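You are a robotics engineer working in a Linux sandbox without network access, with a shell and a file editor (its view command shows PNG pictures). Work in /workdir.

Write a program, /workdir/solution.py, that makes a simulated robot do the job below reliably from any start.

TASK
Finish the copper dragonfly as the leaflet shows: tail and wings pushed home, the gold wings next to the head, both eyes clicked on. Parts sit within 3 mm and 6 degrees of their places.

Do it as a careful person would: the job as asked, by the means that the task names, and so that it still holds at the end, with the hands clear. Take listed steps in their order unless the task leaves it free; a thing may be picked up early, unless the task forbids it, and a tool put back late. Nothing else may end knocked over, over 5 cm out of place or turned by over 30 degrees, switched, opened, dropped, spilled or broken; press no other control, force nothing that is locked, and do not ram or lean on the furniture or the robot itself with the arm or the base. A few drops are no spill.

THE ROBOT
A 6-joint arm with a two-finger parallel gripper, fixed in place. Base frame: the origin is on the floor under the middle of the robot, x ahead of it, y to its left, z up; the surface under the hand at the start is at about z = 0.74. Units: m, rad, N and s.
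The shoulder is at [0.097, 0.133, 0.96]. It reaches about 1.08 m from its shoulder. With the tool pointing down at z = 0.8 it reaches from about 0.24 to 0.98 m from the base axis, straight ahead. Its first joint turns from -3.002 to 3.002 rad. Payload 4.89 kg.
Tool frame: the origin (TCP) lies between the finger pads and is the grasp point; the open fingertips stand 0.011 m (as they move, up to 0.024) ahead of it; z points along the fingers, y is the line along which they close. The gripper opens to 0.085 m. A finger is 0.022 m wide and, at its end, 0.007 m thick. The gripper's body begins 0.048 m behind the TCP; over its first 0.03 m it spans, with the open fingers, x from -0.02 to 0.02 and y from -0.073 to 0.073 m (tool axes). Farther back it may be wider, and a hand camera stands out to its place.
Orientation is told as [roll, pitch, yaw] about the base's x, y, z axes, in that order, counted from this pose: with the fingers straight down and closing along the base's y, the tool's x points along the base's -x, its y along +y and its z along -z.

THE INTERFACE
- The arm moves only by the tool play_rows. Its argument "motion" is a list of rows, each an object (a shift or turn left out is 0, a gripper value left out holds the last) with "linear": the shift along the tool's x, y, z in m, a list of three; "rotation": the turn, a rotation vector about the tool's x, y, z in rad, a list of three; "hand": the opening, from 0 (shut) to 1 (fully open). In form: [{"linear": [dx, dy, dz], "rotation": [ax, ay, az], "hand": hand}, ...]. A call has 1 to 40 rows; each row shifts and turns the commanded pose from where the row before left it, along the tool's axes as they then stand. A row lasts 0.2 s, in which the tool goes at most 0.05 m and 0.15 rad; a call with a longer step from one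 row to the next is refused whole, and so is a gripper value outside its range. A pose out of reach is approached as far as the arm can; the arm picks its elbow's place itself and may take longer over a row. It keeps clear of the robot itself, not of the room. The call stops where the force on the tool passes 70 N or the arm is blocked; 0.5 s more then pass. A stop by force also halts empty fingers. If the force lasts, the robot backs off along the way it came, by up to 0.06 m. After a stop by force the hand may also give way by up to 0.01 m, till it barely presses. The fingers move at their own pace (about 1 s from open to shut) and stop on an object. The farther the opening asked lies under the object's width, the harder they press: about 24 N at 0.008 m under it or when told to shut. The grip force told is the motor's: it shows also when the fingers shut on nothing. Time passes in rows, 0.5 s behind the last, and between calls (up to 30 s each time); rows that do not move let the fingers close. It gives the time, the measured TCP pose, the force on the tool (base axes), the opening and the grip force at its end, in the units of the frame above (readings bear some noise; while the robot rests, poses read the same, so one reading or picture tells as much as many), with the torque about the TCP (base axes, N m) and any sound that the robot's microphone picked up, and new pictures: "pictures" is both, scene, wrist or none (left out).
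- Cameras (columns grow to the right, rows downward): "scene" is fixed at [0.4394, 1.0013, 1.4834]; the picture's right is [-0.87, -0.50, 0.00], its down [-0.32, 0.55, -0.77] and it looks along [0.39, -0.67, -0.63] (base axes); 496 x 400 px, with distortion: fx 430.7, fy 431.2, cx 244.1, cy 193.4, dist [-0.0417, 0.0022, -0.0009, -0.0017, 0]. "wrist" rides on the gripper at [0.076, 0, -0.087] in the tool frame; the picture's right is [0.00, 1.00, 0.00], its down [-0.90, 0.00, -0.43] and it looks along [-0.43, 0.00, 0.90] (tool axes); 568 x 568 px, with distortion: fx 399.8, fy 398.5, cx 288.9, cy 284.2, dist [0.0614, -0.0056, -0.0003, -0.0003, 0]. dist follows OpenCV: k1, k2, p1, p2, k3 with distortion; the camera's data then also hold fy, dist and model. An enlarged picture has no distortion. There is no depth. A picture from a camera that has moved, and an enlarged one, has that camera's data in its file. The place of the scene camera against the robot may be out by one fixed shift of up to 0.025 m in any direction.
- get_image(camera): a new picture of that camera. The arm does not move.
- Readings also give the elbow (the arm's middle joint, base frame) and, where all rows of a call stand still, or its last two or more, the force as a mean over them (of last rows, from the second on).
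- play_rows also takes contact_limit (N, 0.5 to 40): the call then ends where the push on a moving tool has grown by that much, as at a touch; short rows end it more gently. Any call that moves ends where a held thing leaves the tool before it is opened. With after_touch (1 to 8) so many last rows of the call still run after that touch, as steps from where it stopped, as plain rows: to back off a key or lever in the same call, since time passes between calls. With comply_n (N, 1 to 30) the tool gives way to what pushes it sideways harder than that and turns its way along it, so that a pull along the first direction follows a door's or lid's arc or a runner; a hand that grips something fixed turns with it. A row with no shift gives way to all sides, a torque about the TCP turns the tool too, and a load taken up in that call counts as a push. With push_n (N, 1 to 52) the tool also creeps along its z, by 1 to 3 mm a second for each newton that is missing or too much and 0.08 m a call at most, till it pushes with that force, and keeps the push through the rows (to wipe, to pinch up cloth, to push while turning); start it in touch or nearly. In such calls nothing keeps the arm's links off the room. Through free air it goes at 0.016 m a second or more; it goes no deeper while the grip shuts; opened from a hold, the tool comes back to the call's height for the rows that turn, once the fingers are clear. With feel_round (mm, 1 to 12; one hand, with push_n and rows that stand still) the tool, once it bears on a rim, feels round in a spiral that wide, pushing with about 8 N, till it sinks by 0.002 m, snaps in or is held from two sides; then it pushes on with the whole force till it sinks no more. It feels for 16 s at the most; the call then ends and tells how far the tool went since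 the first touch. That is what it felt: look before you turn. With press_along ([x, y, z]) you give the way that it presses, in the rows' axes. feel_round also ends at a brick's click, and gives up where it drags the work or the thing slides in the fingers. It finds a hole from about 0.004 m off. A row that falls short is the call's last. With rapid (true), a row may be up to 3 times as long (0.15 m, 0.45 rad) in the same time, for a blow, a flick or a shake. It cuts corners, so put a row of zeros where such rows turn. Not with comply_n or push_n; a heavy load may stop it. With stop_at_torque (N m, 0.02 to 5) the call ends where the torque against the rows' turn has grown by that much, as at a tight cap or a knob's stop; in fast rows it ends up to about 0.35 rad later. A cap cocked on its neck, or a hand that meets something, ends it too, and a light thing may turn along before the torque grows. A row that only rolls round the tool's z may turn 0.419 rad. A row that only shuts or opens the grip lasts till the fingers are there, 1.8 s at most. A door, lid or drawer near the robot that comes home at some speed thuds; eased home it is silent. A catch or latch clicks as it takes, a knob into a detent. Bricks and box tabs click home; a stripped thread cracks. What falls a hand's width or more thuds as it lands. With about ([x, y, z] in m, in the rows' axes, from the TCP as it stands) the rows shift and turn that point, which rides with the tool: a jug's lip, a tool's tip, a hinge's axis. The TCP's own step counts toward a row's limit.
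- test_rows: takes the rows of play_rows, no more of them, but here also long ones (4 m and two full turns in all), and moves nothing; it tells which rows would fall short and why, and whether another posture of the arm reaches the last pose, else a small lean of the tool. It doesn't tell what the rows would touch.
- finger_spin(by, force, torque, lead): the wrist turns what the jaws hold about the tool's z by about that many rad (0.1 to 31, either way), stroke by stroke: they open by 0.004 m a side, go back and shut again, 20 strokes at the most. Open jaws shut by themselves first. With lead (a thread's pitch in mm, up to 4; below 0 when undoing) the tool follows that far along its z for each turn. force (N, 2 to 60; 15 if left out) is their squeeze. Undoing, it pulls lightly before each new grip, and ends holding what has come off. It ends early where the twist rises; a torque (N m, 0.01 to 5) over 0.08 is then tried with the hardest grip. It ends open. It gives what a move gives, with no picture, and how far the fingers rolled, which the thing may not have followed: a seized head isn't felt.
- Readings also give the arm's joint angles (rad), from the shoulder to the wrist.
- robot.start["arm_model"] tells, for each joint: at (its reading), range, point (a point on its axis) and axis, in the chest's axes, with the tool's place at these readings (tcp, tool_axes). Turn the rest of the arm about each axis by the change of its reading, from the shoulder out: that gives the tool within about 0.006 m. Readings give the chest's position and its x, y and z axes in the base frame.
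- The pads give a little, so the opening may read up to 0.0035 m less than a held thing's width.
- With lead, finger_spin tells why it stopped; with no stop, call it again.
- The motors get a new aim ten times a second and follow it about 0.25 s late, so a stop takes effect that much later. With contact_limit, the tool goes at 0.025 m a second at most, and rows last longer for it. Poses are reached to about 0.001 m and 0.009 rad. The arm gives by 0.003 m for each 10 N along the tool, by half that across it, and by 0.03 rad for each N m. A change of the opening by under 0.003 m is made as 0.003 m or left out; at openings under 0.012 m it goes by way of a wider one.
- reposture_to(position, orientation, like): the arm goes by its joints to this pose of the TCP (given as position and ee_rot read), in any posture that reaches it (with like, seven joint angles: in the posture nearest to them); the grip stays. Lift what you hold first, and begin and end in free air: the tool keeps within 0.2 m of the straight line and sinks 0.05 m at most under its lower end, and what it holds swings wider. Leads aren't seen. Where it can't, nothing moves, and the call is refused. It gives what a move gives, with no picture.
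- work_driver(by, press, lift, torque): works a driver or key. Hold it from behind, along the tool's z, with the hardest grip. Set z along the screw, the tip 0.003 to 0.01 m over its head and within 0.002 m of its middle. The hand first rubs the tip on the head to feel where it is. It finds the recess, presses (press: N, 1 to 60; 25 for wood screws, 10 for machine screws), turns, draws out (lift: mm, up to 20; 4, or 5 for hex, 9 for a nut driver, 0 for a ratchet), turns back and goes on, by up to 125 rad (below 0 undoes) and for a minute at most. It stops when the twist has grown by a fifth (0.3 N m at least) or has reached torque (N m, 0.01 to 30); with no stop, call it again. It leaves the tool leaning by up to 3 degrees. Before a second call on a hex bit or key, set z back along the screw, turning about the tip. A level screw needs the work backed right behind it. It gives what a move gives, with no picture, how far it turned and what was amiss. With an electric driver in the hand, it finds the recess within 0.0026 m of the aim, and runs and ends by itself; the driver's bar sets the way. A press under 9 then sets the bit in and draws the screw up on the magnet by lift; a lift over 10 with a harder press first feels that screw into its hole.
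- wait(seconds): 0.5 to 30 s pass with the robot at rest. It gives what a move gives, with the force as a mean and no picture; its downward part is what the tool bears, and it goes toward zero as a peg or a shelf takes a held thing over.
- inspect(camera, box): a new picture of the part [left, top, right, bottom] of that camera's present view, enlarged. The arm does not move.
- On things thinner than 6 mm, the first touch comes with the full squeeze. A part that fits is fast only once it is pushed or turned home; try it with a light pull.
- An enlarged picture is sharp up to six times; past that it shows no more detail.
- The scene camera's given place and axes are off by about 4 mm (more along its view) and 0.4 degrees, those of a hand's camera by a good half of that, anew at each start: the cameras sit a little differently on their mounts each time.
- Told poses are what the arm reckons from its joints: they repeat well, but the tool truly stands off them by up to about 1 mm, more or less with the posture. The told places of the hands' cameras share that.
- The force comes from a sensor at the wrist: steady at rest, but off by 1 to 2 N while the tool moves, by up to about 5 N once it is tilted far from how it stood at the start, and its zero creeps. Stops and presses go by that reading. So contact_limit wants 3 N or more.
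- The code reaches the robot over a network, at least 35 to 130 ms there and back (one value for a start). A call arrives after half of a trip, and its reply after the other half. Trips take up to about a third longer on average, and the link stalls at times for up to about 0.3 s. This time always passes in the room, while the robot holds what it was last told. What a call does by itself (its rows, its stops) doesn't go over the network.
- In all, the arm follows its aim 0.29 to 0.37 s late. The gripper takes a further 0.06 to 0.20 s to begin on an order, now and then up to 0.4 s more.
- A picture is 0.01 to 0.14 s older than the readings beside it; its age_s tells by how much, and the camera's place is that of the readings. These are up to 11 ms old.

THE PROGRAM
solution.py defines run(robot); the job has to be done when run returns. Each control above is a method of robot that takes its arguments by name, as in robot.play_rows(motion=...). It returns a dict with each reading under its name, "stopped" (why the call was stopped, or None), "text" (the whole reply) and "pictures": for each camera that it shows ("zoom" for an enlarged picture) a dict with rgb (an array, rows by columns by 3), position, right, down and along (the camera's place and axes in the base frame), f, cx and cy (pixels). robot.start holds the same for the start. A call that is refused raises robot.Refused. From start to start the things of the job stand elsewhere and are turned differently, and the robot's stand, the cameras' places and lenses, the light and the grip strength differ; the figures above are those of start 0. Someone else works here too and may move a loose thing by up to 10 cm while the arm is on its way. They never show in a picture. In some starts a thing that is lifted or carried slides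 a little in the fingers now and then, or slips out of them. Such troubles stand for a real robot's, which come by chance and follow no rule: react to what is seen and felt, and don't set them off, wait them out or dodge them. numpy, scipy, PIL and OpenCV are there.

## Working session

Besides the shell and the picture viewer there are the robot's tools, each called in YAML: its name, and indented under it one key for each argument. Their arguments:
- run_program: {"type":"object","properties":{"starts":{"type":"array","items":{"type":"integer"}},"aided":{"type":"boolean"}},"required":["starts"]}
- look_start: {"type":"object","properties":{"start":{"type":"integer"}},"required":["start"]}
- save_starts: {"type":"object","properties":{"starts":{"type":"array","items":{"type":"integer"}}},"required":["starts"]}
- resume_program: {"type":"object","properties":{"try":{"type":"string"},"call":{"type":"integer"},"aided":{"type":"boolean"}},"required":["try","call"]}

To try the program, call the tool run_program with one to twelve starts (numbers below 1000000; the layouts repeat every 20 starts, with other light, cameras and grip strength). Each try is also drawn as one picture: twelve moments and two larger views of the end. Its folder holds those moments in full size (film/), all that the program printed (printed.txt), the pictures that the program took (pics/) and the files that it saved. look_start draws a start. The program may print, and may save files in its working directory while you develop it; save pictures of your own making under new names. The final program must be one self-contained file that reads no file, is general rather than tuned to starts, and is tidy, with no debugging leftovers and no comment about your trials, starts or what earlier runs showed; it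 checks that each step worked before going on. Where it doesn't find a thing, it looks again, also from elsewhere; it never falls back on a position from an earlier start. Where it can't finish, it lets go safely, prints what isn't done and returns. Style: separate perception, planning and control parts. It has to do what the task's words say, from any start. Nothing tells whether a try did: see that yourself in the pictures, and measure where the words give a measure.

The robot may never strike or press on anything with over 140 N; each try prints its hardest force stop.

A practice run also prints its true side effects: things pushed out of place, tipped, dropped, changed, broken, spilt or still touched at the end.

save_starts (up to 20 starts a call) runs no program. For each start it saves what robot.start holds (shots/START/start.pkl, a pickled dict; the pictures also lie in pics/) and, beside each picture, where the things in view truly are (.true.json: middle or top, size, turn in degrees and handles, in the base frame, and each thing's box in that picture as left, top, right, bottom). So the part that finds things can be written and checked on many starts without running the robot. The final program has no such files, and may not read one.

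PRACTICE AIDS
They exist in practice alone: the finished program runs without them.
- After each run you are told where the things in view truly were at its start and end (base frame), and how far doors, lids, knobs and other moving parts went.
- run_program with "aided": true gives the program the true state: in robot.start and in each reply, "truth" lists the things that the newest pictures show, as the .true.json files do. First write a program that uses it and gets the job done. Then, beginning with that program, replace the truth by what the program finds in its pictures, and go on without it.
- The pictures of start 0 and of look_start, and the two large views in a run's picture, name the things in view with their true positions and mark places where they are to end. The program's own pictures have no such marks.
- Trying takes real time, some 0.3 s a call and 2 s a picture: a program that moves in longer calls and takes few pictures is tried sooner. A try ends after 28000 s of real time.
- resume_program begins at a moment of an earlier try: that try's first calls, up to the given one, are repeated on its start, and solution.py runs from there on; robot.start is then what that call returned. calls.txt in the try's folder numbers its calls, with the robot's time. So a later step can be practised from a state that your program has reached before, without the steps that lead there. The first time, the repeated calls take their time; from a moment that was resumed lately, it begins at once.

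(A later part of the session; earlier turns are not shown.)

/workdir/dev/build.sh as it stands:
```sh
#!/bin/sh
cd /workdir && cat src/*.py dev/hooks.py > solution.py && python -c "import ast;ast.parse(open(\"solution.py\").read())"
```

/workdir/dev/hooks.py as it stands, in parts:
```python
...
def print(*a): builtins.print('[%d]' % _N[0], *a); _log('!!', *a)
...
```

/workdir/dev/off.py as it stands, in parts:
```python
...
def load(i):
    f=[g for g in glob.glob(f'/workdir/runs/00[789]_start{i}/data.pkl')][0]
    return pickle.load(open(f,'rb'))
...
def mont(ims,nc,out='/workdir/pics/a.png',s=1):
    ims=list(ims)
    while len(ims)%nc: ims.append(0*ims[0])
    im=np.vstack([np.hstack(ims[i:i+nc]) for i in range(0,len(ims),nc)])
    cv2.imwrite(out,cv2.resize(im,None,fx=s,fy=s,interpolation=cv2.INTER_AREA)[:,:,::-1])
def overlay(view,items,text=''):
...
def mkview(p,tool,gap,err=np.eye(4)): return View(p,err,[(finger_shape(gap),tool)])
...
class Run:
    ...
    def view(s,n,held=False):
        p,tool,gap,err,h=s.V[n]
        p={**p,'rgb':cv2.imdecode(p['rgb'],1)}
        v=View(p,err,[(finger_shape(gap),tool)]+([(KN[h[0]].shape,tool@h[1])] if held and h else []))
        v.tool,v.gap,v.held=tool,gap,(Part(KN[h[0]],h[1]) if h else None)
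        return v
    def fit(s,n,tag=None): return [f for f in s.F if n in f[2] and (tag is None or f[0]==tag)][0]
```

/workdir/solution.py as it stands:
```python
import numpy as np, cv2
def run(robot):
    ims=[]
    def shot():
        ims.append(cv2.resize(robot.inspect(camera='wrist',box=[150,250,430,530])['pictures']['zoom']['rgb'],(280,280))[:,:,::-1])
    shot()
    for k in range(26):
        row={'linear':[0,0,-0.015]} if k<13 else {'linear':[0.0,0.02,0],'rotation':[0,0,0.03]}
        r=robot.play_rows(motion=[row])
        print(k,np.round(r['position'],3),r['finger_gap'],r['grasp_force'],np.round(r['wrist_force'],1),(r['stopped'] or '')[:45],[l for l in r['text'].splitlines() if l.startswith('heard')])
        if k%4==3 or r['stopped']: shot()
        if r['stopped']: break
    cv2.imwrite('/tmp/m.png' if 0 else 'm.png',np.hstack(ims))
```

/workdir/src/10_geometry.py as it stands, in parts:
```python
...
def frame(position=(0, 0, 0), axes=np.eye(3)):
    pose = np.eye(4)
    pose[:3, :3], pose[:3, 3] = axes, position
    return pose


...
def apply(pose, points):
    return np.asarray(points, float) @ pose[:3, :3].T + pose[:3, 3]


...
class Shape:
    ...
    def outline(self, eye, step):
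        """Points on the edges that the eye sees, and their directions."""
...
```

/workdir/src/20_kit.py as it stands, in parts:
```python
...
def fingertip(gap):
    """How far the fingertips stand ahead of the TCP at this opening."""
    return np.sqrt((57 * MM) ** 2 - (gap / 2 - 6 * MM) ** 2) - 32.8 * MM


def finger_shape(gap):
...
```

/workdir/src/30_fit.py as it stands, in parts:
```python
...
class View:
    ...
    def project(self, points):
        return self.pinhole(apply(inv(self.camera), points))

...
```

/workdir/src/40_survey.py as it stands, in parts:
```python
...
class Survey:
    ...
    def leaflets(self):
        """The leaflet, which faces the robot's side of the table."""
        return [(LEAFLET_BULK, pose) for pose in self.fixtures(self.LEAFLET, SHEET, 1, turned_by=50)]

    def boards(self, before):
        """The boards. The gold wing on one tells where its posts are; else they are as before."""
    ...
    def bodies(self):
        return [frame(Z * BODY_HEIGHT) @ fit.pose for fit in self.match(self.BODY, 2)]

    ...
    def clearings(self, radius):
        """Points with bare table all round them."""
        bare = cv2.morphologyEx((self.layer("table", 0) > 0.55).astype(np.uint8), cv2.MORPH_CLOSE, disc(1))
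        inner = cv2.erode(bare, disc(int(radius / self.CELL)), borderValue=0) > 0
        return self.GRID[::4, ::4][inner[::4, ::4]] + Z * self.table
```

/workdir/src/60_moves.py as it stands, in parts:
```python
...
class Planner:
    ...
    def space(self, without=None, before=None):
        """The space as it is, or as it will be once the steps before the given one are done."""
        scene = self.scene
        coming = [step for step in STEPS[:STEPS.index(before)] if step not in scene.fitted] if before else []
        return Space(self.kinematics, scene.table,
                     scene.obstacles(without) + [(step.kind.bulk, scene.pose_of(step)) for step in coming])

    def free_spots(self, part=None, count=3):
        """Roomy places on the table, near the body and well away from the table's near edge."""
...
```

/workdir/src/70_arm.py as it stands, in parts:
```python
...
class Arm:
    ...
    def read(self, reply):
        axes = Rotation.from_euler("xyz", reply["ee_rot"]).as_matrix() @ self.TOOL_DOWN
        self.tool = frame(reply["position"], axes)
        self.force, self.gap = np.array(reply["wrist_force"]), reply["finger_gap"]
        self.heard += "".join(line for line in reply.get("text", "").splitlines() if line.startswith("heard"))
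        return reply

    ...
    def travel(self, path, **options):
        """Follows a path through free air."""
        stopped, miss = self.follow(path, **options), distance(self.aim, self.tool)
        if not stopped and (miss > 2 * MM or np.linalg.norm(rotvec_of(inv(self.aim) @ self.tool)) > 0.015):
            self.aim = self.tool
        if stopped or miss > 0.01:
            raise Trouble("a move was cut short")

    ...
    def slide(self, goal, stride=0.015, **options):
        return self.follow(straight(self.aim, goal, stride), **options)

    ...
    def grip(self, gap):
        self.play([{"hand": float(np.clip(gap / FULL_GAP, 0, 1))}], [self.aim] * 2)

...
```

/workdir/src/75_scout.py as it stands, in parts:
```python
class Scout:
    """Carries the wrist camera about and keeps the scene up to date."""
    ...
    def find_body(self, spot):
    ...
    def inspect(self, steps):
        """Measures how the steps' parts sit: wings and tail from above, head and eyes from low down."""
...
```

```bash
cd /workdir && cat src/75_scout.py src/80_job.py
```

```text
class Scout:
    """Carries the wrist camera about and keeps the scene up to date."""

    # Rounds of wide views: the radius and azimuth of the middle of each, and the camera's elevation.
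    ROUNDS = [[(0.68, -0.25, 1.33), (0.68, 0.3, 1.33), (0.68, 0.85, 1.33),
               (0.95, 0.65, 1.12), (0.95, 0.25, 1.12), (0.95, -0.15, 1.12)],
              [(0.85, -0.5, 1.3), (0.55, 0.0, 1.4), (0.55, 0.6, 1.4), (0.85, 1.0, 1.3),
               (0.9, 0.5, 1.3), (0.9, 0.05, 1.3), (0.8, 0.25, 0.9)]]

    def __init__(self, arm, scene, planner):
        self.arm, self.scene, self.planner = arm, scene, planner
        self.table_colour = None
        self.calibrated = False

    def bearings(self, spot, aside, elevation):
        return facings(self.arm.mount, heading(spot) + aside, elevation)

    def move_to_see(self, marks, attitudes, away, screens=(), earlier=()):
        arm, space = self.arm, self.planner.space()
        arm.go(space, choose_viewpoint(space, arm.load, arm.mount, attitudes, marks, away,
                                       list(screens), arm.in_hand, earlier))

    # ---- The whole table ----

    def survey(self, stations):
        views = []
        for radius, azimuth, elevation in stations:
            spot = np.array([radius * np.cos(azimuth), radius * np.sin(azimuth), self.scene.table])
            self.move_to_see(spot[None], self.bearings(spot, 0, elevation), 0.6)
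            views.append(self.arm.look())
        survey = Survey(views, self.scene.table, self.table_colour)
        self.table_colour = survey.table_colour
        return survey

    def missing(self, kind):
        """How many parts of a kind are not accounted for."""
        parts = self.scene.loose + ([self.arm.held] if self.arm.held else [])
        return (sum(step.kind is kind and step not in self.scene.fitted for step in STEPS)
                - sum(part.kind is kind for part in parts))

    def take_stock(self):
        """Finds everything afresh, with a second round of views for what the first one misses."""
        scene = self.scene
        for number, stations in enumerate(self.ROUNDS):
            survey = self.survey(stations)
            if number == 0:
                scene.loose, scene.clearings = list(filter(survey.confirms, scene.loose)), survey.clearings(0.06)
                scene.leaflets, scene.boards = survey.leaflets(), survey.boards(scene.boards)
                body_found = False
            body_found = body_found or any(self.find_body(pose[:3, 3]) for pose in survey.bodies())
            if body_found:
                for kind in (TAIL, GREEN_WING, GOLD_WING, HEAD, EYE):
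                    self.find_parts(kind, survey)
                if not any(self.missing(step.kind) for step in STEPS):
                    return
        if not body_found:
            raise Trouble("the body is not to be seen")

    # ---- The body and what is fitted to it ----

    def body_view(self, pose, attitudes, margin):
        marks = apply(pose, BODY.centres)
        self.move_to_see(marks, attitudes, 0.2)
        return self.arm.look_at(marks, margin)

    def find_body(self, spot):
        scene = self.scene
        view = self.body_view(frame(spot), self.bearings(spot, 0, 1.35), 0.05)
        attitudes = [frame(Z * spot[2]) @ spin for spin in spins_about(Z, 60)]
        fit = best_of(refine(BODY, guess.pose, [view], (5, 5, 5, 0.1, 0.1, 5), 5 * MM, screens=scene.fitted_to(guess.pose))
                      for guess in propose(BODY, view, attitudes, spot, 0.04))
        if fit.score > LIKELY and not self.calibrated:
            views = [view] + [self.body_view(fit.pose, self.bearings(spot, aside, elevation), 0.025)
                              for aside, elevation in ((1.5, 1.1), (0, 0.65), (-1.5, 1.1))]
            fit, error = calibrate(fit.pose, views)
            if fit.score < SURE:
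                return False
            self.arm.mount_error, self.calibrated = error, True
            scene.table = fit.pose[2, 3] - BODY_HEIGHT
        if fit.score > LIKELY:
            scene.body = fit.pose
        return fit.score > LIKELY

    def track_body(self, view):
        scene = self.scene
        fit = track(BODY, scene.body, view, (3, 3, 0.3, 0.02, 0.02, 2), scene.fitted_to(scene.body))
        if fit.score < LIKELY:
            raise Trouble("the body is not where it was")
        scene.body = fit.pose

    def track_fitted(self, step, view, lifts=(0,)):
        """Measures a fitted part, which may stand off its seat by about any of the lifts."""
        scene, kind = self.scene, step.kind
        seat, along = scene.seat_of(step), np.abs(kind.axis)
        spread, fits = np.r_[0.1 + 2 * along, kind.play], []
        for lift in lifts:
            fits.append(refine(kind.shape, seat @ frame(kind.axis * lift), [view], spread, 2.5 * MM,
                               seat[:3, :3], seat[:3, 3], scene.dragonfly(without=step)))
            if fits[-1].score > SURE:
                break
        if best_of(fits).score > LIKELY:
            scene.fitted[step] = rigid(inv(scene.body) @ best_of(fits).pose)
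        return best_of(fits).score > LIKELY

    def sight_seat(self, step, tool):
        """Measures the step's seat from above, with the hand turned as it will be there."""
        body = self.scene.body
        attitudes = [(0, tool[:3, :3])] + [(cost + 2, axes) for cost, axes in self.bearings(body[:3, 3], 0, 1.3)]
        view = self.body_view(body, attitudes, 0.03)
        self.track_body(view)
        if step.on and not self.track_fitted(step.on, view):
            raise Trouble(f"the {step.on.name} is not on its seat")

    def inspect(self, steps):
        """Measures how the steps' parts sit: wings and tail from above, head and eyes from low down."""
        scene = self.scene
        for upright, group in itertools.groupby(steps, lambda step: step.kind.axis[2] > 0):
            unseen = list(group)
            for aside in (0, 0.8):
                if upright:
                    attitudes = facings(self.arm.mount, heading(-scene.body[:3, 0]) + aside, 0.65)
                    attitudes = [(cost + 8 * max(-axes[2, 2] - 0.8, 0), axes) for cost, axes in attitudes]
                else:
                    attitudes = self.bearings(scene.body[:3, 3], aside, 1.35)
                view = self.body_view(scene.body, attitudes, 0.035 if upright else 0.055)
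                self.track_body(view)
                unseen = [step for step in unseen
                          if not self.track_fitted(step, view, np.arange(0, step.kind.depth + MM, 3 * MM))]
                if not unseen:
                    break
            for step in unseen:
                del scene.fitted[step]
            if unseen:
                raise Trouble(f"the {unseen[0].name} is not on its seat")

    # ---- Loose parts ----

    def part_view(self, marks, aside, elevation, margin, earlier=()):
        self.move_to_see(marks, self.bearings(marks.mean(0), aside, elevation), 0.33,
                         self.scene.dragonfly() + self.scene.leaflets, earlier)
        return self.arm.look_at(marks, margin)

    def find_part(self, kind, spot):
        """Looks near the spot for a part of this kind, at rest or else leaning, and enters it in the scene."""
        scene, views = self.scene, []

        def look(centre, aside, elevation):
            marks = centre + box(1, 1, (0,)) * max(kind.size / 3, 0.03)
            views.append(self.part_view(marks, aside, elevation, kind.size * 0.45 + 0.015, views))
            return Survey(views, scene.table, self.table_colour)

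        def judged(fit):
            return fit if survey.confirms(Part(kind, fit.pose)) else Fit(fit.pose, 0.0)

        look(spot, 0, 1.35)
        survey = look(spot, 0.8, 0.95)
        fit = judged(recognise(kind, views, scene.attitudes(kind, spot), spot, scene.dragonfly()))
        cloud = survey.cloud(kind, spot, scene.coloured()) if fit.score < SURE else []
        if len(cloud) > 100:
            survey = look(cloud.mean(0), -0.8, 1.0)
            cloud = survey.cloud(kind, cloud.mean(0), scene.coloured())
            for order in (views[::-1], views):
                if len(cloud) > 100 and fit.score < SURE:
                    leaning = recognise(kind, order, tumbled(kind, cloud), cloud.mean(0), scene.dragonfly())
                    fit = best_of([fit, judged(leaning)])
        return fit.score > FOUND and scene.enter(Part(kind, scene.settled(kind, fit.pose)))

    def find_parts(self, kind, survey):
        scene, tried = self.scene, []
        while self.missing(kind) and len(tried) < 5:
            spots = survey.spots(kind.colour, 0.03 if kind.racked else 0.015, scene.coloured(), scene.body[:3, 3])
            spots = [spot for spot in spots if all(np.linalg.norm(spot - other) > 0.025 for other in tried)]
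            if not spots:
                break
            tried.append(spots[0])
            self.find_part(kind, spots[0])

    def track_part(self, part, view):
        """Corrects a loose part's pose by a view."""
        fit = track(part.kind.shape, part.pose, view, (3, 3, 0.5, 0.5, 0.5, 2), self.scene.dragonfly())
        if fit.score < LIKELY:
            self.scene.loose.remove(part)
            raise Trouble(f"the {part.kind.name} is not where it was")
        part.pose = fit.pose

    def track_held(self, view):
        arm = self.arm
        bare = copy.copy(view)
        bare.hand = view.hand[:1]
        fit = fit_in_hand(arm.held, bare, arm.tool, [(BODY, self.scene.body)])
        if fit.score > 0.45:
            arm.held.pose = rigid(fit.pose)
            view.hand = bare.hand + [(arm.held.kind.shape, arm.tool @ fit.pose)]
        return fit.score > 0.45

    def look_in_hand(self, *others):
        arm = self.arm
        view = arm.look_at(np.vstack([apply(arm.tool @ arm.held.pose, arm.held.kind.skin), *others]), 0.018)
        if not self.track_held(view):
            raise Misheld(f"the {arm.held.kind.name} is not to be made out in the fingers")
        return view


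class Job:
    """Works through the leaflet's steps, checking each and starting over from what it sees."""

    HOME = 1.3 * MM   # a part that stands off its seat by less is home
    ATTEMPTS = 14     # how many are made at one step

    def __init__(self, robot):
        self.arm, self.scene, self.troubles = Arm(robot), Scene(), (Trouble, robot.Refused)
        self.planner = Planner(Kinematics(robot.start), self.scene)
        self.scout = Scout(self.arm, self.scene, self.planner)
        self.snapped = set()
        self.doubt = Trouble("nothing is known yet")  # why the scene can't be trusted, or None

    # ---- Taking and laying down ----

    def close_on(self, part, hold):
        """Brings the open hand onto a part, correcting by a last look from close by, and grips it."""
        arm = self.arm
        arm.grip(hold.opening)
        arm.go(self.planner.space(), backed(hold.tool, HOVER))
        part.pose = hold.pose
        if part in self.scene.loose:
            self.scout.track_part(part, arm.look_at(apply(part.pose, part.kind.skin), 0.015))
        tool = part.pose @ hold.grasp.tool
        arm.settle(backed(tool, 0.022), Z * 0.02)
        arm.slide(backed(arm.aim, -0.022), 2.5 * MM, contact_limit=4)
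        if distance(arm.tool, tool) > 3.5 * MM:
            raise Trouble(f"the fingers met something on the way to the {part.kind.name}")
        arm.grip(0)
        if abs(arm.gap - hold.grasp.width) > 3 * MM:
            arm.grip(hold.opening)
            raise Trouble(f"the fingers did not close on the {part.kind.name} as they should")
        in_hand = inv(arm.tool) @ part.pose
        arm.held = Part(part.kind, rigid(frame(-Y * (in_hand @ hold.grasp.tool)[1, 3]) @ in_hand))

    def take(self, move):
        arm, part = self.arm, move.part
        self.scout.track_part(part, self.scout.part_view(apply(part.pose, part.kind.skin), 0, 1.35, 0.02))
        self.close_on(part, move.pick)
        self.scene.loose.remove(part)
        arm.travel(straight(arm.aim, frame(move.pick.leave) @ arm.aim, 0.005), contact_limit=8)
        self.scout.look_in_hand()

    def let_go(self, opening):
        self.arm.release(opening)
        self.arm.travel(straight(self.arm.aim, backed(self.arm.aim, HOVER), 0.005), contact_limit=5)

    def lower(self, hold):
        """Lowers the held part until it touches, lets go, and sees how it has come to lie."""
        arm, kind = self.arm, self.arm.held.kind
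        if not arm.slide(frame(-Z * 0.03) @ hold.pose @ inv(arm.held.pose), MM, contact_limit=3):
            raise Trouble(f"there is no table under the {kind.name}")
        self.let_go(max(hold.opening, 0.045))
        if not self.scout.find_part(kind, apply(hold.pose, kind.shape.middle)):
            raise Trouble(f"the {kind.name} did not stay where it was laid")

    def lay_down(self, hold):
        """Sets the held part down as planned, allowing for how it really sits in the fingers."""
        arm, space = self.arm, self.planner.space()
        above = frame(Z * LIFT) @ hold.pose @ inv(arm.held.pose)
        if space.clearance(above, arm.load) <= 0:
            raise Misheld(f"the {arm.held.kind.name} has turned in the fingers")
        arm.go(space, above)
        self.scout.look_in_hand()
        arm.travel(straight(arm.aim, frame(Z * 0.008) @ hold.pose @ inv(arm.held.pose), 0.005), contact_limit=5)
        self.lower(hold)

    def put_aside(self):
        """Sets the held part down in the open, however it may hang in the fingers."""
        arm = self.arm
        hold = self.planner.resting_hold(arm.held.kind, self.present_grasp())
        arm.go(self.planner.space(), frame(Z * 0.8 * arm.held.kind.size) @ hold.tool)
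        self.lower(hold)

    # ---- Fitting ----

    def present_grasp(self):
        return Grasp(inv(self.arm.held.pose), round(self.arm.gap, 3))

    def seat_hold(self, step):
        grasp = self.present_grasp()
        holds = seat_holds(self.planner.space(step), step.kind, self.scene.seat_of(step), [grasp])
        if not holds:
            raise Misheld(f"the {step.name} can't be fitted as it sits in the fingers")
        return holds[grasp]

    def push(self, step):
        """Pushes the held part along its seat's axis until it resists; true if it has gone in."""
        arm, scene, kind = self.arm, self.scene, step.kind
        axis = scene.seat_of(step)[:3, :3] @ kind.axis
        way = scene.standing_off(step, arm.tool @ arm.held.pose) + 0.012
        arm.heard = ""
        arm.slide(frame(-axis * way) @ arm.aim, MM, contact_limit=17 if kind.snaps else 7)
        if kind.snaps and "snap" in arm.heard:
            self.snapped.add(step)
            return True
        if kind.snaps or abs(scene.standing_off(step, arm.tool @ arm.held.pose)) > self.HOME:
            self.scout.look_in_hand()
        return scene.engaged(step, arm.tool @ arm.held.pose)

    def insert(self, step):
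        """Brings the held part to its seat and pushes it home."""
        arm, scene, scout, kind = self.arm, self.scene, self.scout, step.kind
        self.snapped.discard(step)
        scout.sight_seat(step, self.seat_hold(step).tool)
        scout.look_in_hand()
        hold = self.seat_hold(step)
        symmetry = inv(scene.seat_of(step)) @ hold.pose

        def before_seat(gap, aside=(0, 0)):
            shift = kind.axis * (kind.depth + gap) + (aside[0] * Y + aside[1] * np.cross(kind.axis, Y)) * MM
            return scene.seat_of(step) @ symmetry @ frame(shift) @ inv(arm.held.pose)

        arm.go(self.planner.space(), before_seat(RUN_UP))
        for aside in ((0, 0), (0, 1.5), (0, -1.5), (1.5, 0), (-1.5, 0)):
            arm.travel(straight(arm.aim, before_seat(8 * MM), 0.005), contact_limit=6)
            scout.track_body(scout.look_in_hand(apply(scene.body, BODY.centres)))
            arm.settle(before_seat(4 * MM, aside), apply(arm.held.pose, kind.lead))
            lined_up, gone_in = arm.aim, False
            try:
                gone_in = self.push(step)
            finally:
                if not gone_in:
                    arm.slide(lined_up, 0.005, contact_limit=12)
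            if gone_in:
                scene.fitted[step] = inv(scene.body) @ scene.seat_of(step)
                return self.let_go(hold.opening)
        raise Misheld(f"the {step.name} does not go in")

    def push_again(self, step):
        """Takes hold of a part that stands off its seat and pushes it on."""
        part, space = Part(step.kind, self.scene.pose_of(step)), self.planner.space(step)
        holds = find_holds(space, part.kind, part.pose, np.zeros(3), part.kind.grasps)
        if not holds:
            raise Trouble(f"the {step.name} is out of the fingers' reach")
        hold = min(holds.values(), key=lambda hold: hold.cost)
        self.close_on(part, hold)
        try:
            self.push(step)
        finally:
            self.let_go(hold.opening)

    def press(self, step):
        """Presses on top of an eye with the shut fingers."""
        arm, space = self.arm, self.planner.space(step)
        top = apply(self.scene.pose_of(step), Z * step.kind.shape.corners[:, 2].max())
        tools = [frame(top) @ spin @ turn(Y * (np.pi + lean * DEG)) @ frame((np.sign(lean) * 0.006, 0, -fingertip(0)))
                 for lean in either_way(12, 24) for spin in spins_about(Z, 12)]
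        tool = next((tool for tool in tools if min(space.clearance(frame(Z * height) @ tool, hand_spheres(0))
                                                   for height in (-0.001, 0.03)) > 4 * MM), None)
        if tool is None:
            raise Trouble(f"the {step.name} is out of the fingers' reach")
        arm.grip(0)
        arm.go(self.planner.space(), frame(Z * 0.012) @ tool)
        if arm.slide(frame(-Z * 0.02) @ tool, MM, contact_limit=24):
            self.snapped.add(step)
        arm.travel([frame(Z * 0.025) @ tool])

    # ---- The whole job ----

    def is_done(self, step):
        return (step in self.scene.fitted and self.scene.standing_off(step, self.scene.pose_of(step)) < self.HOME
                and (step in self.snapped or not step.kind.snaps))

    def open_steps(self):
        return [step for step in STEPS if not self.is_done(step)]

    def carry(self, move, step=None):
        """Makes one leg of a part's way; a grasp that goes amiss is less welcome next time."""
        try:
            self.take(move)
            if move.stopover:
                self.lay_down(move.stopover)
            else:
                self.insert(step)
        except Trouble:
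            self.planner.failures[move.pick.grasp] += 1
            raise

    def make_way(self):
        """Moves out the small parts that the wings would make hard to reach."""
        for kind in (HEAD, EYE):
            for _ in range(4):
                move = next((move for move in self.planner.moves(kind, early=True) if move.stopover), None)
                if move is None:
                    break
                self.carry(move)

    def advance(self, step):
        if step in self.scene.fitted:
            (self.press if step.kind.snaps else self.push_again)(step)
        elif self.arm.held:
            self.insert(step)
        else:
            moves = self.planner.moves(step.kind)
            if not moves or moves[0].pick is None:
                raise Trouble(f"the {step.name} is {'out of reach' if moves else 'not to be seen'}")
            self.carry(moves[0], step)
        if step in self.scene.fitted:
            last = step is STEPS[-1] or not self.open_steps()
            self.scout.inspect([other for other in STEPS if other in self.scene.fitted
                                and (last or other.kind.axis @ step.kind.axis > 0)])

    def start_over(self):
        """Finds out anew how everything stands."""
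        arm = self.arm
        self.rise()
        if arm.held and isinstance(self.doubt, Misheld):
            self.put_aside()
        if not arm.held:
            arm.grip(FULL_GAP)
        self.scout.take_stock()
        self.scout.inspect([step for step in STEPS if step in self.scene.fitted])
        due = [step.kind for step in self.open_steps()[:1] if step not in self.scene.fitted]
        if arm.held and arm.held.kind not in due:
            self.put_aside()
        if not arm.held and any(step.kind.racked for step in self.open_steps()):
            self.make_way()

    def rise(self):
        arm, space = self.arm, self.planner.space()
        way = space.way_up(arm.aim, arm.load, Space.SKY + 0.04, 0.003)
        arm.travel(way or straight(arm.aim, backed(arm.aim, HOVER)), contact_limit=8)

    def work(self):
        attempts = Counter()
        while self.doubt or self.open_steps():
            step = (self.open_steps() or [None])[0]
            attempts[step] += 1
            if attempts[step] > self.ATTEMPTS:
                return
            try:
                if self.doubt:
                    self.start_over()
                    self.doubt = None
                if self.open_steps():
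                    self.advance(self.open_steps()[0])
            except self.troubles as trouble:
                print(f"Looking again, as {trouble}.")
                self.doubt = trouble

    def lower_here(self):
        """Lets go of the held part on whatever is under it."""
        self.arm.slide(frame(-Z * (self.arm.aim[2, 3] - self.scene.table)) @ self.arm.aim, 2 * MM, contact_limit=3)
        self.let_go(self.arm.gap + 0.015)

    def finish(self):
        """Frees the hand, takes it clear and tells what is left to do."""
        for way_to_let_go in (self.put_aside, self.lower_here):
            if self.arm.held:
                with suppress(*self.troubles):
                    way_to_let_go()
        with suppress(*self.troubles):
            self.rise()
        left = [step.name for step in self.open_steps()]
        print("Not done: " + ", ".join(left) + "." if left else "The dragonfly is finished.")


def run(robot):
    job = Job(robot)
    job.work()
    job.finish()
```

```bash
cd /workdir && cat dev/hooks.py dev/off.py dev/ed.py dev/end.py dev/slips.py; ls dev
```

```text
# ---------------- dev hooks (not part of the final file) ----------------
import pickle, time, traceback, builtins
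np.set_printoptions(precision=1, suppress=True, linewidth=200)
_LOG = open('log.txt', 'w'); _N = [0, 0]; _VIEWS = {}; _FITS = []
def _log(*a): builtins.print('[%d]' % _N[0], *a, file=_LOG, flush=True)
def print(*a): builtins.print('[%d]' % _N[0], *a); _log('!!', *a)
def _d(a, b):
    d = inv(a) @ b
    return '%s %s' % (d[:3, 3] / MM, rotvec_of(d) / DEG)
_NAMES = {id(BODY): 'body', **{id(sh): k.name for k in (TAIL, GREEN_WING, GOLD_WING, HEAD, EYE) for sh in (k.shape, k.close_up) if sh}}
_refine = refine; _R = []
def refine(shape, pose, views, *a, **k):
    f = _refine(shape, pose, views, *a, **k)
    if id(shape) in _NAMES:
        sc = k.get('screens', a[4] if len(a) > 4 else ())
        _R.append((f, shape, views, sc, pose))
    return f
def _last(tag):
    if not _R: return 'nofit'
    f, shape, views, sc, p0 = max(_R, key=lambda r: r[0].score); n = len(_R); first = _R[0][4]; _R.clear(); cnt = []
    for v in views:
        im = v.rgb.copy(); _, px, nr = v.outline(shape, f.pose, sc); cnt.append(len(px))
        if len(px):
            for q, o in zip(px, np.abs(v.edges_near(px, nr, 4)).min(1) < 1.3):
                cv2.circle(im, tuple(np.round(q * 16).astype(int)), 20, (0, 255, 255) if o else (255, 0, 0), -1, cv2.LINE_AA, 4)
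        cv2.imwrite('o%03d_%s.jpg' % (v.num, tag.replace(' ', '')), im[:, :, ::-1])
    _FITS.append((tag, _NAMES[id(shape)], [v.num for v in views], first, f.pose, f.score))
    return 's=%.2f n=%s x%d' % (f.score, cnt, n)
def _wrap(cls, name, after=None, before=None):
    old = getattr(cls, name)
    def new(self, *a, **k):
        b = before(self, *a, **k) if before else None
        try: r = old(self, *a, **k)
        except Trouble:
            if after: after(self, 'TROUBLE', b, *a, **k)
            raise
        if after: after(self, r, b, *a, **k)
        return r
    setattr(cls, name, new)
def _view(s, r, b, p):
    r.num = _N[0]; _N[1] += 1
    _VIEWS[r.num] = ({**p, 'rgb': cv2.imencode('.png', np.asarray(p['rgb'], np.uint8))[1]}, s.tool, s.gap, s.mount_error, (s.held.kind.name, s.held.pose) if s.held else None)
_wrap(Arm, 'view', _view)
_wrap(Scout, 'survey', lambda s, r, b, st: _log('survey'))
_wrap(Scout, 'find_body', lambda s, r, b, spot: _log('find_body', r, _last('fb'), spot / MM, s.scene.table))
_wrap(Scout, 'find_part', lambda s, r, b, k, spot: _log('find_part', k.name, r, _last('fp'), spot / MM, *((s.scene.loose[-1].middle / MM, 'z', s.scene.loose[-1].pose[2, :3].round(2).tolist()) if r and r != 'TROUBLE' and s.scene.loose else ())))
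_wrap(Scout, 'track_body', lambda s, r, b, *a: _log('  body', r, _last('tb'), _d(b, s.scene.body)), lambda s, *a: s.scene.body)
_wrap(Scout, 'track_fitted', lambda s, r, b, st, *a: _log('  fitted', st.name, r, _last('tf' + st.name), _d(s.scene.seat_of(st), s.scene.pose_of(st))))
_wrap(Scout, 'track_part', lambda s, r, b, p, *a: _log('  part', p.kind.name, r or '', _last('tp'), _d(b, p.pose)), lambda s, p, *a: p.pose)
_wrap(Scout, 'track_held', lambda s, r, b, *a: _log('  held', r, _last('th'), _d(b, s.arm.held.pose), 'gap %.1f' % (s.arm.gap / MM)), lambda s, *a: s.arm.held.pose)
_wrap(Job, 'take', None, lambda s, m: _log('TAKE', m.part.kind.name, [*m.part.kind.grasps, *m.part.kind.makeshifts].index(m.pick.grasp), 'cost %.1f' % m.cost, 'stopover' if m.stopover else ''))
_wrap(Job, 'push', lambda s, r, b, st: _log('PUSH', st.name, r, apply(inv(s.scene.seat_of(st)) @ s.arm.tool @ s.arm.held.pose, (0, 0, 0)) / MM if s.arm.held else '', 'F', s.scene.seat_of(st)[:3, :3].T @ (s.arm.force - b), s.arm.heard, _LAST[0]['grasp_force'], (_LAST[0]['stopped'] or 'NOSTOP')[:17]), lambda s, st: s.arm.force)
for _n in ('put_aside', 'lay_down', 'push_again', 'press'):
    _wrap(Job, _n, (lambda n: lambda s, r, b, *a: print(n, r or '', s.arm.heard))(_n))
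def _fol(s, r, b, *a, **k):
    if not r and (distance(s.aim, s.tool) > 2 * MM or np.linalg.norm(rotvec_of(inv(s.aim) @ s.tool)) > 0.01): _log('    miss', _d(s.aim, s.tool))
_wrap(Arm, 'follow', _fol)
Job.ATTEMPTS = 7
_LAST = [None]; _run = run
def run(robot):
    class W:
        start = robot.start; Refused = robot.Refused
        def __getattr__(s, k):
            def call(**kw):
                r = getattr(robot, k)(**kw); _N[0] += 1
                if k == 'play_rows':
                    _LAST[0] = r
                    h = [l for l in r['text'].splitlines() if l.startswith('heard')]
                    if (r['stopped'] and k == 'play_rows' and kw.get('contact_limit') not in (7, 17)) or h: _log('    stop:', (r['stopped'] or '')[:50], h or '')
                return r
            return call
    t0 = time.time(); c0 = time.process_time()
    try: _run(W())
    finally:
        pickle.dump((_VIEWS, _FITS), open('views.pkl', 'wb'))
        builtins.print('pictures', _N[1], 'real %.0f cpu %.0f' % (time.time() - t0, time.process_time() - c0))
import glob,pickle,sys,time
for _f in sorted(glob.glob('/workdir/src/*.py')): exec(compile(open(_f).read(),_f,'exec'))
np.set_printoptions(precision=2,suppress=True,linewidth=200)
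def load(i):
    f=[g for g in glob.glob(f'/workdir/runs/00[789]_start{i}/data.pkl')][0]
    return pickle.load(open(f,'rb'))
def start(i): return pickle.load(open(f'/workdir/shots/{i}/start.pkl','rb'))
def mont(ims,nc,out='/workdir/pics/a.png',s=1):
    ims=list(ims)
    while len(ims)%nc: ims.append(0*ims[0])
    im=np.vstack([np.hstack(ims[i:i+nc]) for i in range(0,len(ims),nc)])
    cv2.imwrite(out,cv2.resize(im,None,fx=s,fy=s,interpolation=cv2.INTER_AREA)[:,:,::-1])
def overlay(view,items,text=''):
    im=view.rgb.copy()
    for shape,pose in items:
        _,px,n=view.outline(shape,pose)
        if len(px):
            ok=np.abs(view.edges_near(px,n,4)).min(1)<1.3
            for q,o in zip(px,ok): cv2.circle(im,tuple(np.round(q*16).astype(int)),22,(0,255,255) if o else (255,0,0),-1,cv2.LINE_AA,4)
    cv2.putText(im,text,(5,25),0,0.8,(255,0,255),2)
    return im
def mkview(p,tool,gap,err=np.eye(4)): return View(p,err,[(finger_shape(gap),tool)])
KIND={'narrow gold wing':GOLD_WING,'broad green wing':GREEN_WING,'jointed tail':TAIL,'dragonfly head':HEAD,'bead eye':EYE}
def true_scene(i):
    import os
    T,log=load(i); sc=Scene()
    for t in T:
        P=frame([*t['centre'][:2],.74])@turn(Z*t['yaw']*DEG); n=t['name']
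        if 'body' in n: sc.body=frame(Z*.14)@P@turn(-Z*np.pi/2)
        elif 'board' in n: sc.boards.append((board_bulk(1 if 'tail' in n else -1),P))
        elif 'leaf' in n: sc.leaflets.append((LEAFLET_BULK,P@frame((0,-.095,0))@turn(Z*np.pi/2)))
        else:
            k=KIND[n]
            if k.racked: A=frame(Z*.034)
            else: A=frame(Z*(.018 if t['foot_top_z'][0]>.75 else 0))@(turn(Z*np.pi*(i!=15))@k.rests[1] if t['tilt']>40 else k.rests[0])
            sc.loose.append(Part(k,P@frame(-apply(A,k.shape.middle)*(1,1,0))@A))
    f=f'/tmp/clear{i}.npy'
    if not os.path.exists(f): np.save(f,Survey([mkview(p,t,g) for tag,p,t,g in log[:3]],0.74).clearings(0.06))
    sc.clearings=np.load(f)
    return sc
KN={k.name:k for k in (TAIL,GREEN_WING,GOLD_WING,HEAD,EYE)}
class Run:
    def __init__(s,name):
        s.V,s.F=pickle.load(open(glob.glob(f'/workdir/runs/{name}/views.pkl')[0],'rb'))
    def view(s,n,held=False):
        p,tool,gap,err,h=s.V[n]
        p={**p,'rgb':cv2.imdecode(p['rgb'],1)}
        v=View(p,err,[(finger_shape(gap),tool)]+([(KN[h[0]].shape,tool@h[1])] if held and h else []))
        v.tool,v.gap,v.held=tool,gap,(Part(KN[h[0]],h[1]) if h else None)
        return v
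    def fit(s,n,tag=None): return [f for f in s.F if n in f[2] and (tag is None or f[0]==tag)][0]
def sub(p,a,b):
    p='/workdir/'+p
    s=open(p).read(); assert s.count(a)==1,(p,a,s.count(a)); open(p,'w').write(s.replace(a,b))
def block(p,start,end,new):
    """replace from start marker up to (not including) end marker (None: to the end)"""
    p='/workdir/'+p
    s=open(p).read(); assert s.count(start)==1,(p,start,s.count(start)); i=s.index(start); j=len(s) if end is None else s.index(end,i+1)
    open(p,'w').write(s[:i]+new+s[j:])
import sys,cv2,numpy as np
ims=[cv2.imread(f'/workdir/runs/{r}/film.png')[600:] for r in sys.argv[1:]]
cv2.imwrite('/workdir/pics/b.png',np.vstack(ims))
import glob,re,sys
for f in sorted(sum([glob.glob(f'/workdir/runs/{p}_start*/log.txt') for p in sys.argv[1:]],[])):
    out=[];cur=None
    for l in open(f):
        m=re.search(r'TAKE (\w+).*? (\d+) cost',l)
        if m: cur=[m[1][:2]+m[2],0,'']; out.append(cur)
        m=re.search(r'held \w+ .* x\d+ \[(.*?)\] \[(.*?)\] gap',l)
        if m and cur:
            t=[float(x) for x in m[1].split()]; r=[float(x) for x in m[2].split()]
            d=(t[0]**2+t[1]**2+t[2]**2)**.5; a=max(map(abs,r))
            if cur[1] and (d>2 or a>2): cur[2]+='(%.0fmm,%.0fd)'%(d,a)
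            cur[1]+=1
        if 'slipped' in l and cur: cur[2]+='!LIFT' if cur[1]==0 else '!CARRY%d'%cur[1]
    print(f.split('/')[3].replace('start',''),' '.join(c[0]+c[2] for c in out))
base.py
build.sh
cal.pkl
drops.py
dump.py
e1.py
e2.py
e3.py
e4.py
e5.py
e5b.py
e6.py
e7.py
e8.py
ed.py
end.py
f_body.py
f_hand.py
f_parts.py
f_parts2.py
hooks.py
mont.py
off.py
shapefit.py
slips.py
src_v1
src_v2
t1.py
t2.py
t3.py
t4.py
t5.py
t6.py
t7.py
t8.py
t9.py
```

```bash
cd /workdir && sh dev/build.sh && cp -r src dev/src_v3 && cat > dev/t10.py <<'EOF'
exec(open('/workdir/dev/off.py').read())
import os
rows=[]
for d in sorted(glob.glob('/workdir/runs/02[01]_start*')):
    name=os.path.basename(d)
    if not os.path.exists(d+'/views.pkl'): continue
    R=Run(name)
    for f in R.F:
        if f[0]=='th' and f[1] in ('eye','head'):
            rows.append((name,f[2][0],f[1],f[5]))
for k in ('eye','head'):
    s=np.array([r[3] for r in rows if r[2]==k]); print(k,len(s),np.percentile(s,[0,5,25,50,75,100]))
    print([(r[0][:3]+r[0][9:],r[1],round(r[3],2)) for r in sorted(rows,key=lambda r:r[3]) if r[2]==k][:16])
pickle.dump(rows,open('/tmp/rows.pkl','wb'))
EOF
python dev/t10.py
```

```text
eye 103 [0.35 0.75 0.81 0.89 0.93 1.  ]
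[('02017', 292, 0.35), ('02017', 314, 0.37), ('02017', 338, 0.41), ('02017', 341, 0.41), ('0208', 358, 0.68), ('0203', 356, 0.75), ('0208', 364, 0.75), ('0219', 338, 0.76), ('0219', 330, 0.76), ('0203', 363, 0.76), ('02113', 274, 0.76), ('02113', 339, 0.77), ('0208', 354, 0.78), ('02113', 383, 0.78), ('02115', 330, 0.78), ('02113', 386, 0.78)]
head 89 [0.71 0.82 0.9  0.93 0.96 0.99]
[('02019', 71, 0.71), ('02011', 241, 0.8), ('0219', 91, 0.81), ('02115', 273, 0.81), ('02019', 74, 0.82), ('02011', 237, 0.82), ('0201', 172, 0.84), ('02011', 233, 0.84), ('02115', 277, 0.84), ('02112', 68, 0.86), ('02114', 68, 0.86), ('02017', 67, 0.87), ('0201', 71, 0.87), ('02113', 73, 0.88), ('0201', 127, 0.88), ('0208', 271, 0.89)]
```

```bash
cd /workdir && cat > dev/t11.py <<'EOF'
exec(open('/workdir/dev/off.py').read())
L=[('020_start8',358),('020_start3',356),('021_start9',338),('021_start13',274),('021_start13',339),('021_start15',330)]
ims=[]
for name,n in L:
    R=Run(name); v=R.view(n); f=R.fit(n,'th')
    im=overlay(v,[(EYE.shape,f[4])],f'{name} {n}')
    sh=finger_shape(v.gap); pts,_=sh.outline(apply(inv(v.tool),v.camera[:3,3]),0.4*MM)
    for q in v.project(apply(v.tool,pts)): cv2.circle(im,tuple(map(int,q)),1,(255,255,0),-1)
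    ims.append(im)
mont(ims,3,s=0.9)
EOF
python dev/t11.py
```

```text
(no output)
```

View /workdir/pics/a.png

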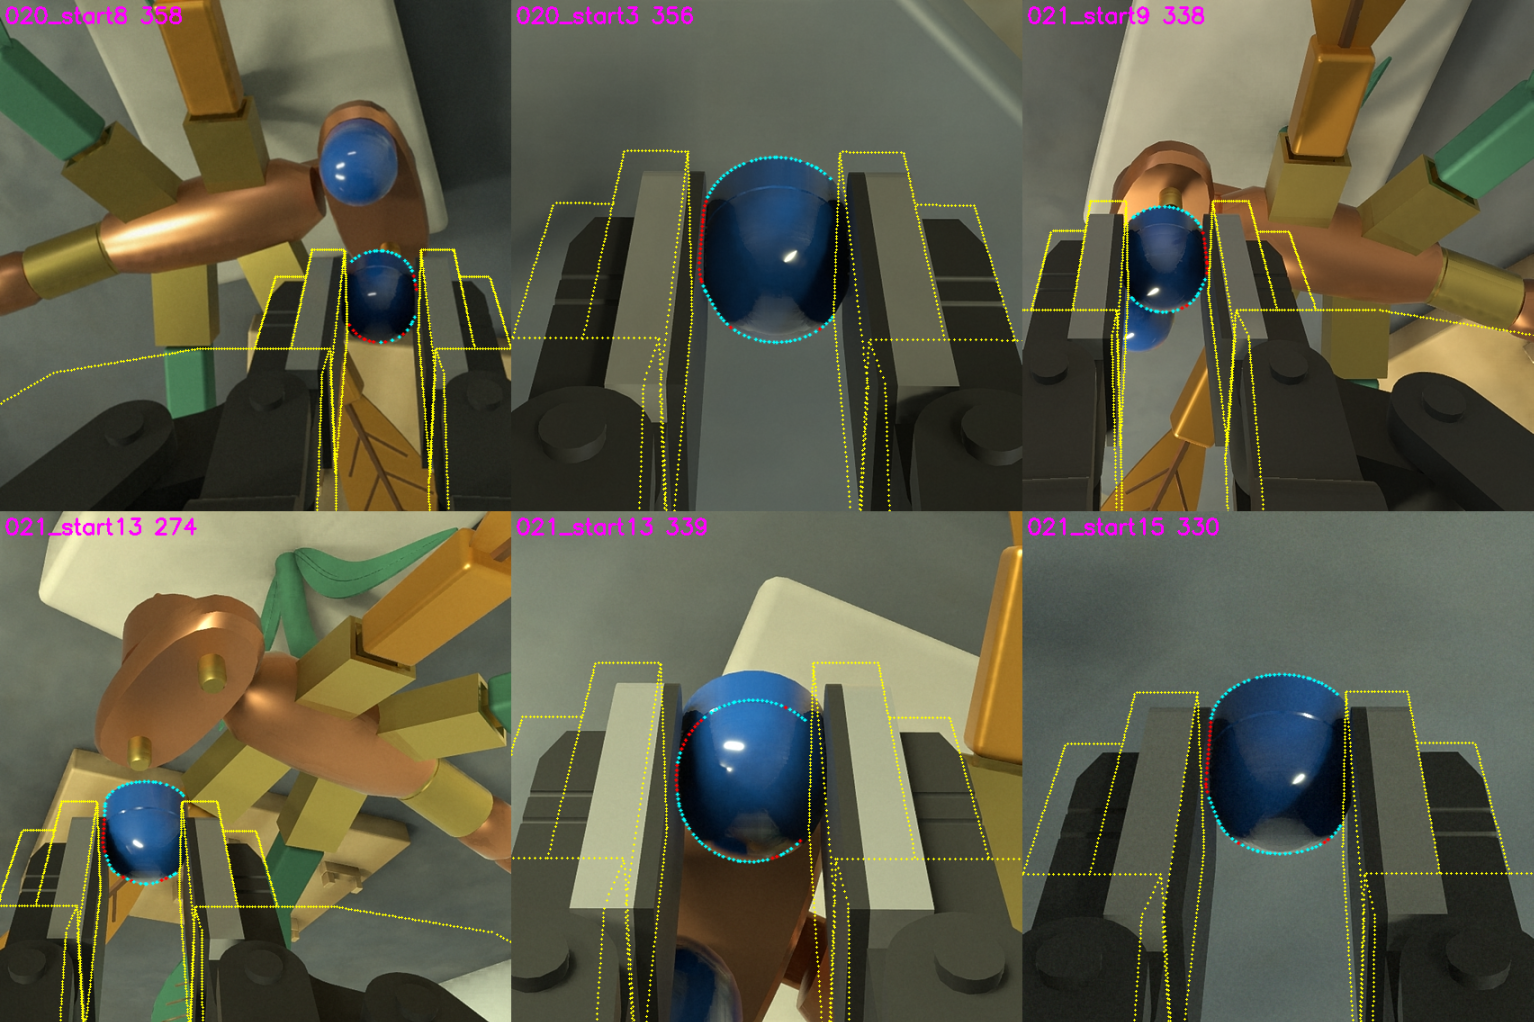

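```bash
cd /workdir && cat dev/f_hand.py; grep -n -i "touch\|contact_limit" dev/e[1-5]*.py | head -20; cat runs/002_start0/printed.txt | head -30; ls runs | head -30
```

```text
exec(open('/workdir/dev/shapefit.py').read())
CAL=np.array([-1.685,1.848,-0.442,-1.486,1.266,-4.312,-1.0])*1e-3
D='/workdir/runs/006_start0/'
def pads(p): return [box((-p['x'],p['x']),(s*p['g'],s*(p['g']+p['t'])),(p['z1']-p['l'],p['z1'])) for s in (1,-1)]
G=[]
for h,z in [(100,11),(70,18),(50,21),(30,23),(18,23.7)]:
    g=pickle.load(open(D+f'pad{h}.pkl','rb'))['rep'].get('finger_gap',0.085*h/100)*500
    print(h,g)
    G.append(dict(build=pads,params=dict(x=(11,.001),g=(g,1),t=(5,1),l=(37.5,.5),z1=(z,1)),pose=np.eye(4),psig=[1e-3,1e-3,1e-6,1e-6,1e-6,1e-3],hand=True,views=[V(D+f'pad{h}.pkl')]))
fit(G,CAL,[1e-6]*7,ranges=(20,14,9,8,7,6,5,4,4,4),show=[0,2,3,4],ncol=4)
ims=[]
for nm,ax in [('side1',0),('front1',1),('front0.2',1)]:
    v=V(D+nm+'.pkl'); s=2.0
    u,w=np.meshgrid(np.arange(-130,130,1/s),np.arange(-220,40,1/s)); P=np.zeros(u.shape+(3,)); P[...,ax]=u*MM; P[...,2]=w*MM
    c=apply(inv(v.cam)@v.tool,P); q=(c[...,:2]/c[...,2:]*v.f+v.c).astype(np.float32)
    im=cv2.remap((255*(v.rgb[:,:,::-1]/255)**0.6).astype(np.uint8),q[...,0],q[...,1],cv2.INTER_LINEAR)
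    for k in range(-120,130,20): cv2.line(im,(int((k+130)*s),0),(int((k+130)*s),999),(0,0,255) if k==0 else (255,200,0),1)
    for k in range(-220,40,20): cv2.line(im,(0,int((k+220)*s)),(999,int((k+220)*s)),(0,0,255) if k==0 else (255,200,0),1)
    ims.append(im)
a=cv2.imread('/workdir/pics/a.png'); b=np.hstack(ims); a=cv2.resize(a,None,fx=b.shape[1]/a.shape[1],fy=b.shape[1]/a.shape[1],interpolation=cv2.INTER_AREA)
cv2.imwrite('/workdir/pics/a.png',np.vstack([a,b]))
dev/e5.py:42:        print(arm.slide(pick,contact_limit=6),(arm.tool[:3,3]-pick[:3,3])/MM,arm.force)
dev/e5b.py:43:        print(arm.slide(pick,contact_limit=6),(arm.tool[:3,3]-pick[:3,3])/MM,arm.force)
002_start1
003_start0
004_start0
004_start2
005_start0
006_start0
007_start0
008_start1
008_start10
008_start2
008_start3
008_start4
008_start5
008_start6
008_start7
008_start8
008_start9
009_start11
009_start12
009_start13
009_start14
009_start15
009_start16
009_start17
009_start18
009_start19
010_start0
011_start0
012_start0
013_start0cat: runs/002_start0/printed.txt: No such file or directory
```

```bash
cd /workdir && cat > dev/e9.py <<'EOF'


def run(robot):
    import pickle
    job = Job(robot); arm = job.arm; sc = job.scene
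    survey = job.scout.survey(Scout.ROUNDS[0][:3])
    sc.clearings = survey.clearings(0.06); sc.leaflets, sc.boards = survey.leaflets(), survey.boards([])
    any(job.scout.find_body(p[:3, 3]) for p in survey.bodies())
    print('table', sc.table)
    spot = job.planner.free_spots()[0]
    out = []
    for gap in (0.085, 0.049, 0.023, 0.017, 0.0):
        arm.grip(gap)
        tool = frame(spot + Z * (fingertip(gap) + 0.008), Arm.TOOL_DOWN)
        arm.go(job.planner.space(), tool)
        f0 = arm.force
        st = arm.slide(frame(-Z * 0.02) @ tool, 0.5 * MM, contact_limit=3)
        print('gap %.1f' % (arm.gap / MM), st, 'tcp over table %.1f' % ((arm.tool[2, 3] - 0.74) / MM), 'model %.1f' % (fingertip(arm.gap) / MM), (arm.force - f0).round(1))
        arm.travel([frame(Z * 0.02) @ tool])
        p = robot.inspect(camera='wrist', box=[150, 190, 430, 470])['pictures']['zoom']
        out.append((p, arm.tool, arm.gap, arm.mount_error))
    pickle.dump(out, open('fing.pkl', 'wb'))
EOF
cat src/*.py dev/e9.py > solution.py
```

```text
(no output)
```

run_program:
  starts: [0]
  aided: true

```text
start 0: the program ran to its end; ended at 129 s after 44 calls; force stops 0; side effects: none; picture: runs/023_start0/film.png
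truly, at the start (base frame, m): dragonfly body middle [0.787, 0.286, 0.817], turned -178.0 degrees; narrow gold wing middle [0.734, 0.567, 0.774], turned 71.0 degrees; narrow gold wing middle [0.74, -0.013, 0.774], turned -55.0 degrees; broad green wing middle [0.812, 0.532, 0.774], turned 71.0 degrees; broad green wing middle [0.806, 0.042, 0.774], turned -55.0 degrees; jointed tail middle [0.877, 0.088, 0.774], turned -55.0 degrees; dragonfly head middle [0.874, 0.38, 0.754], turned -180.0 degrees; bead eye middle [0.684, 0.275, 0.748], turned 151.0 degrees; bead eye middle [0.651, 0.22, 0.748], turned 22.0 degrees; tail board middle [0.805, 0.038, 0.757], turned -55.0 degrees
truly, at the end (base frame, m): dragonfly body middle [0.787, 0.286, 0.817], turned -178.0 degrees; narrow gold wing middle [0.734, 0.567, 0.774], turned 71.0 degrees; narrow gold wing middle [0.74, -0.013, 0.774], turned -55.0 degrees; broad green wing middle [0.812, 0.532, 0.774], turned 71.0 degrees; broad green wing middle [0.806, 0.042, 0.774], turned -55.0 degrees; jointed tail middle [0.877, 0.088, 0.774], turned -55.0 degrees; dragonfly head middle [0.874, 0.38, 0.754], turned -180.0 degrees; bead eye middle [0.684, 0.275, 0.748], turned 151.0 degrees; bead eye middle [0.651, 0.22, 0.748], turned 22.0 degrees; tail board middle [0.805, 0.038, 0.757], turned -55.0 degrees
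table 0.7406237217402499
gap 85.2 True tcp over table 10.5 model 10.9 [-0.3 -0.9  0.9]
gap 49.2 True tcp over table 20.6 model 21.1 [-0.1 -0.2  0.3]
gap 23.1 True tcp over table 23.6 model 23.9 [0.3 0.4 0.4]
gap 17.1 True tcp over table 23.9 model 24.1 [ 0.5 -0.4  0.4]
gap 0.0 True tcp over table 23.5 model 23.9 [ 0.1 -0.3  0.3]
```

```bash
cd /workdir && sh dev/build.sh && cat > dev/t12.py <<'EOF'
exec(open('/workdir/dev/off.py').read())
ims=[]
for p,tool,gap,err in pickle.load(open('runs/023_start0/fing.pkl','rb'))[1:4]:
    v=mkview(p,tool,gap,err); im=(255*(v.rgb/255)**0.7).astype(np.uint8)
    sh=finger_shape(gap); pts,_=sh.outline(apply(inv(tool),v.camera[:3,3]),0.8*MM)
    for q in v.project(apply(tool,pts)): cv2.circle(im,tuple(map(int,q)),1,(255,255,0),-1)
    ims.append(im)
mont(ims,3,s=0.9)
EOF
python dev/t12.py
```

```text
(no output)
```

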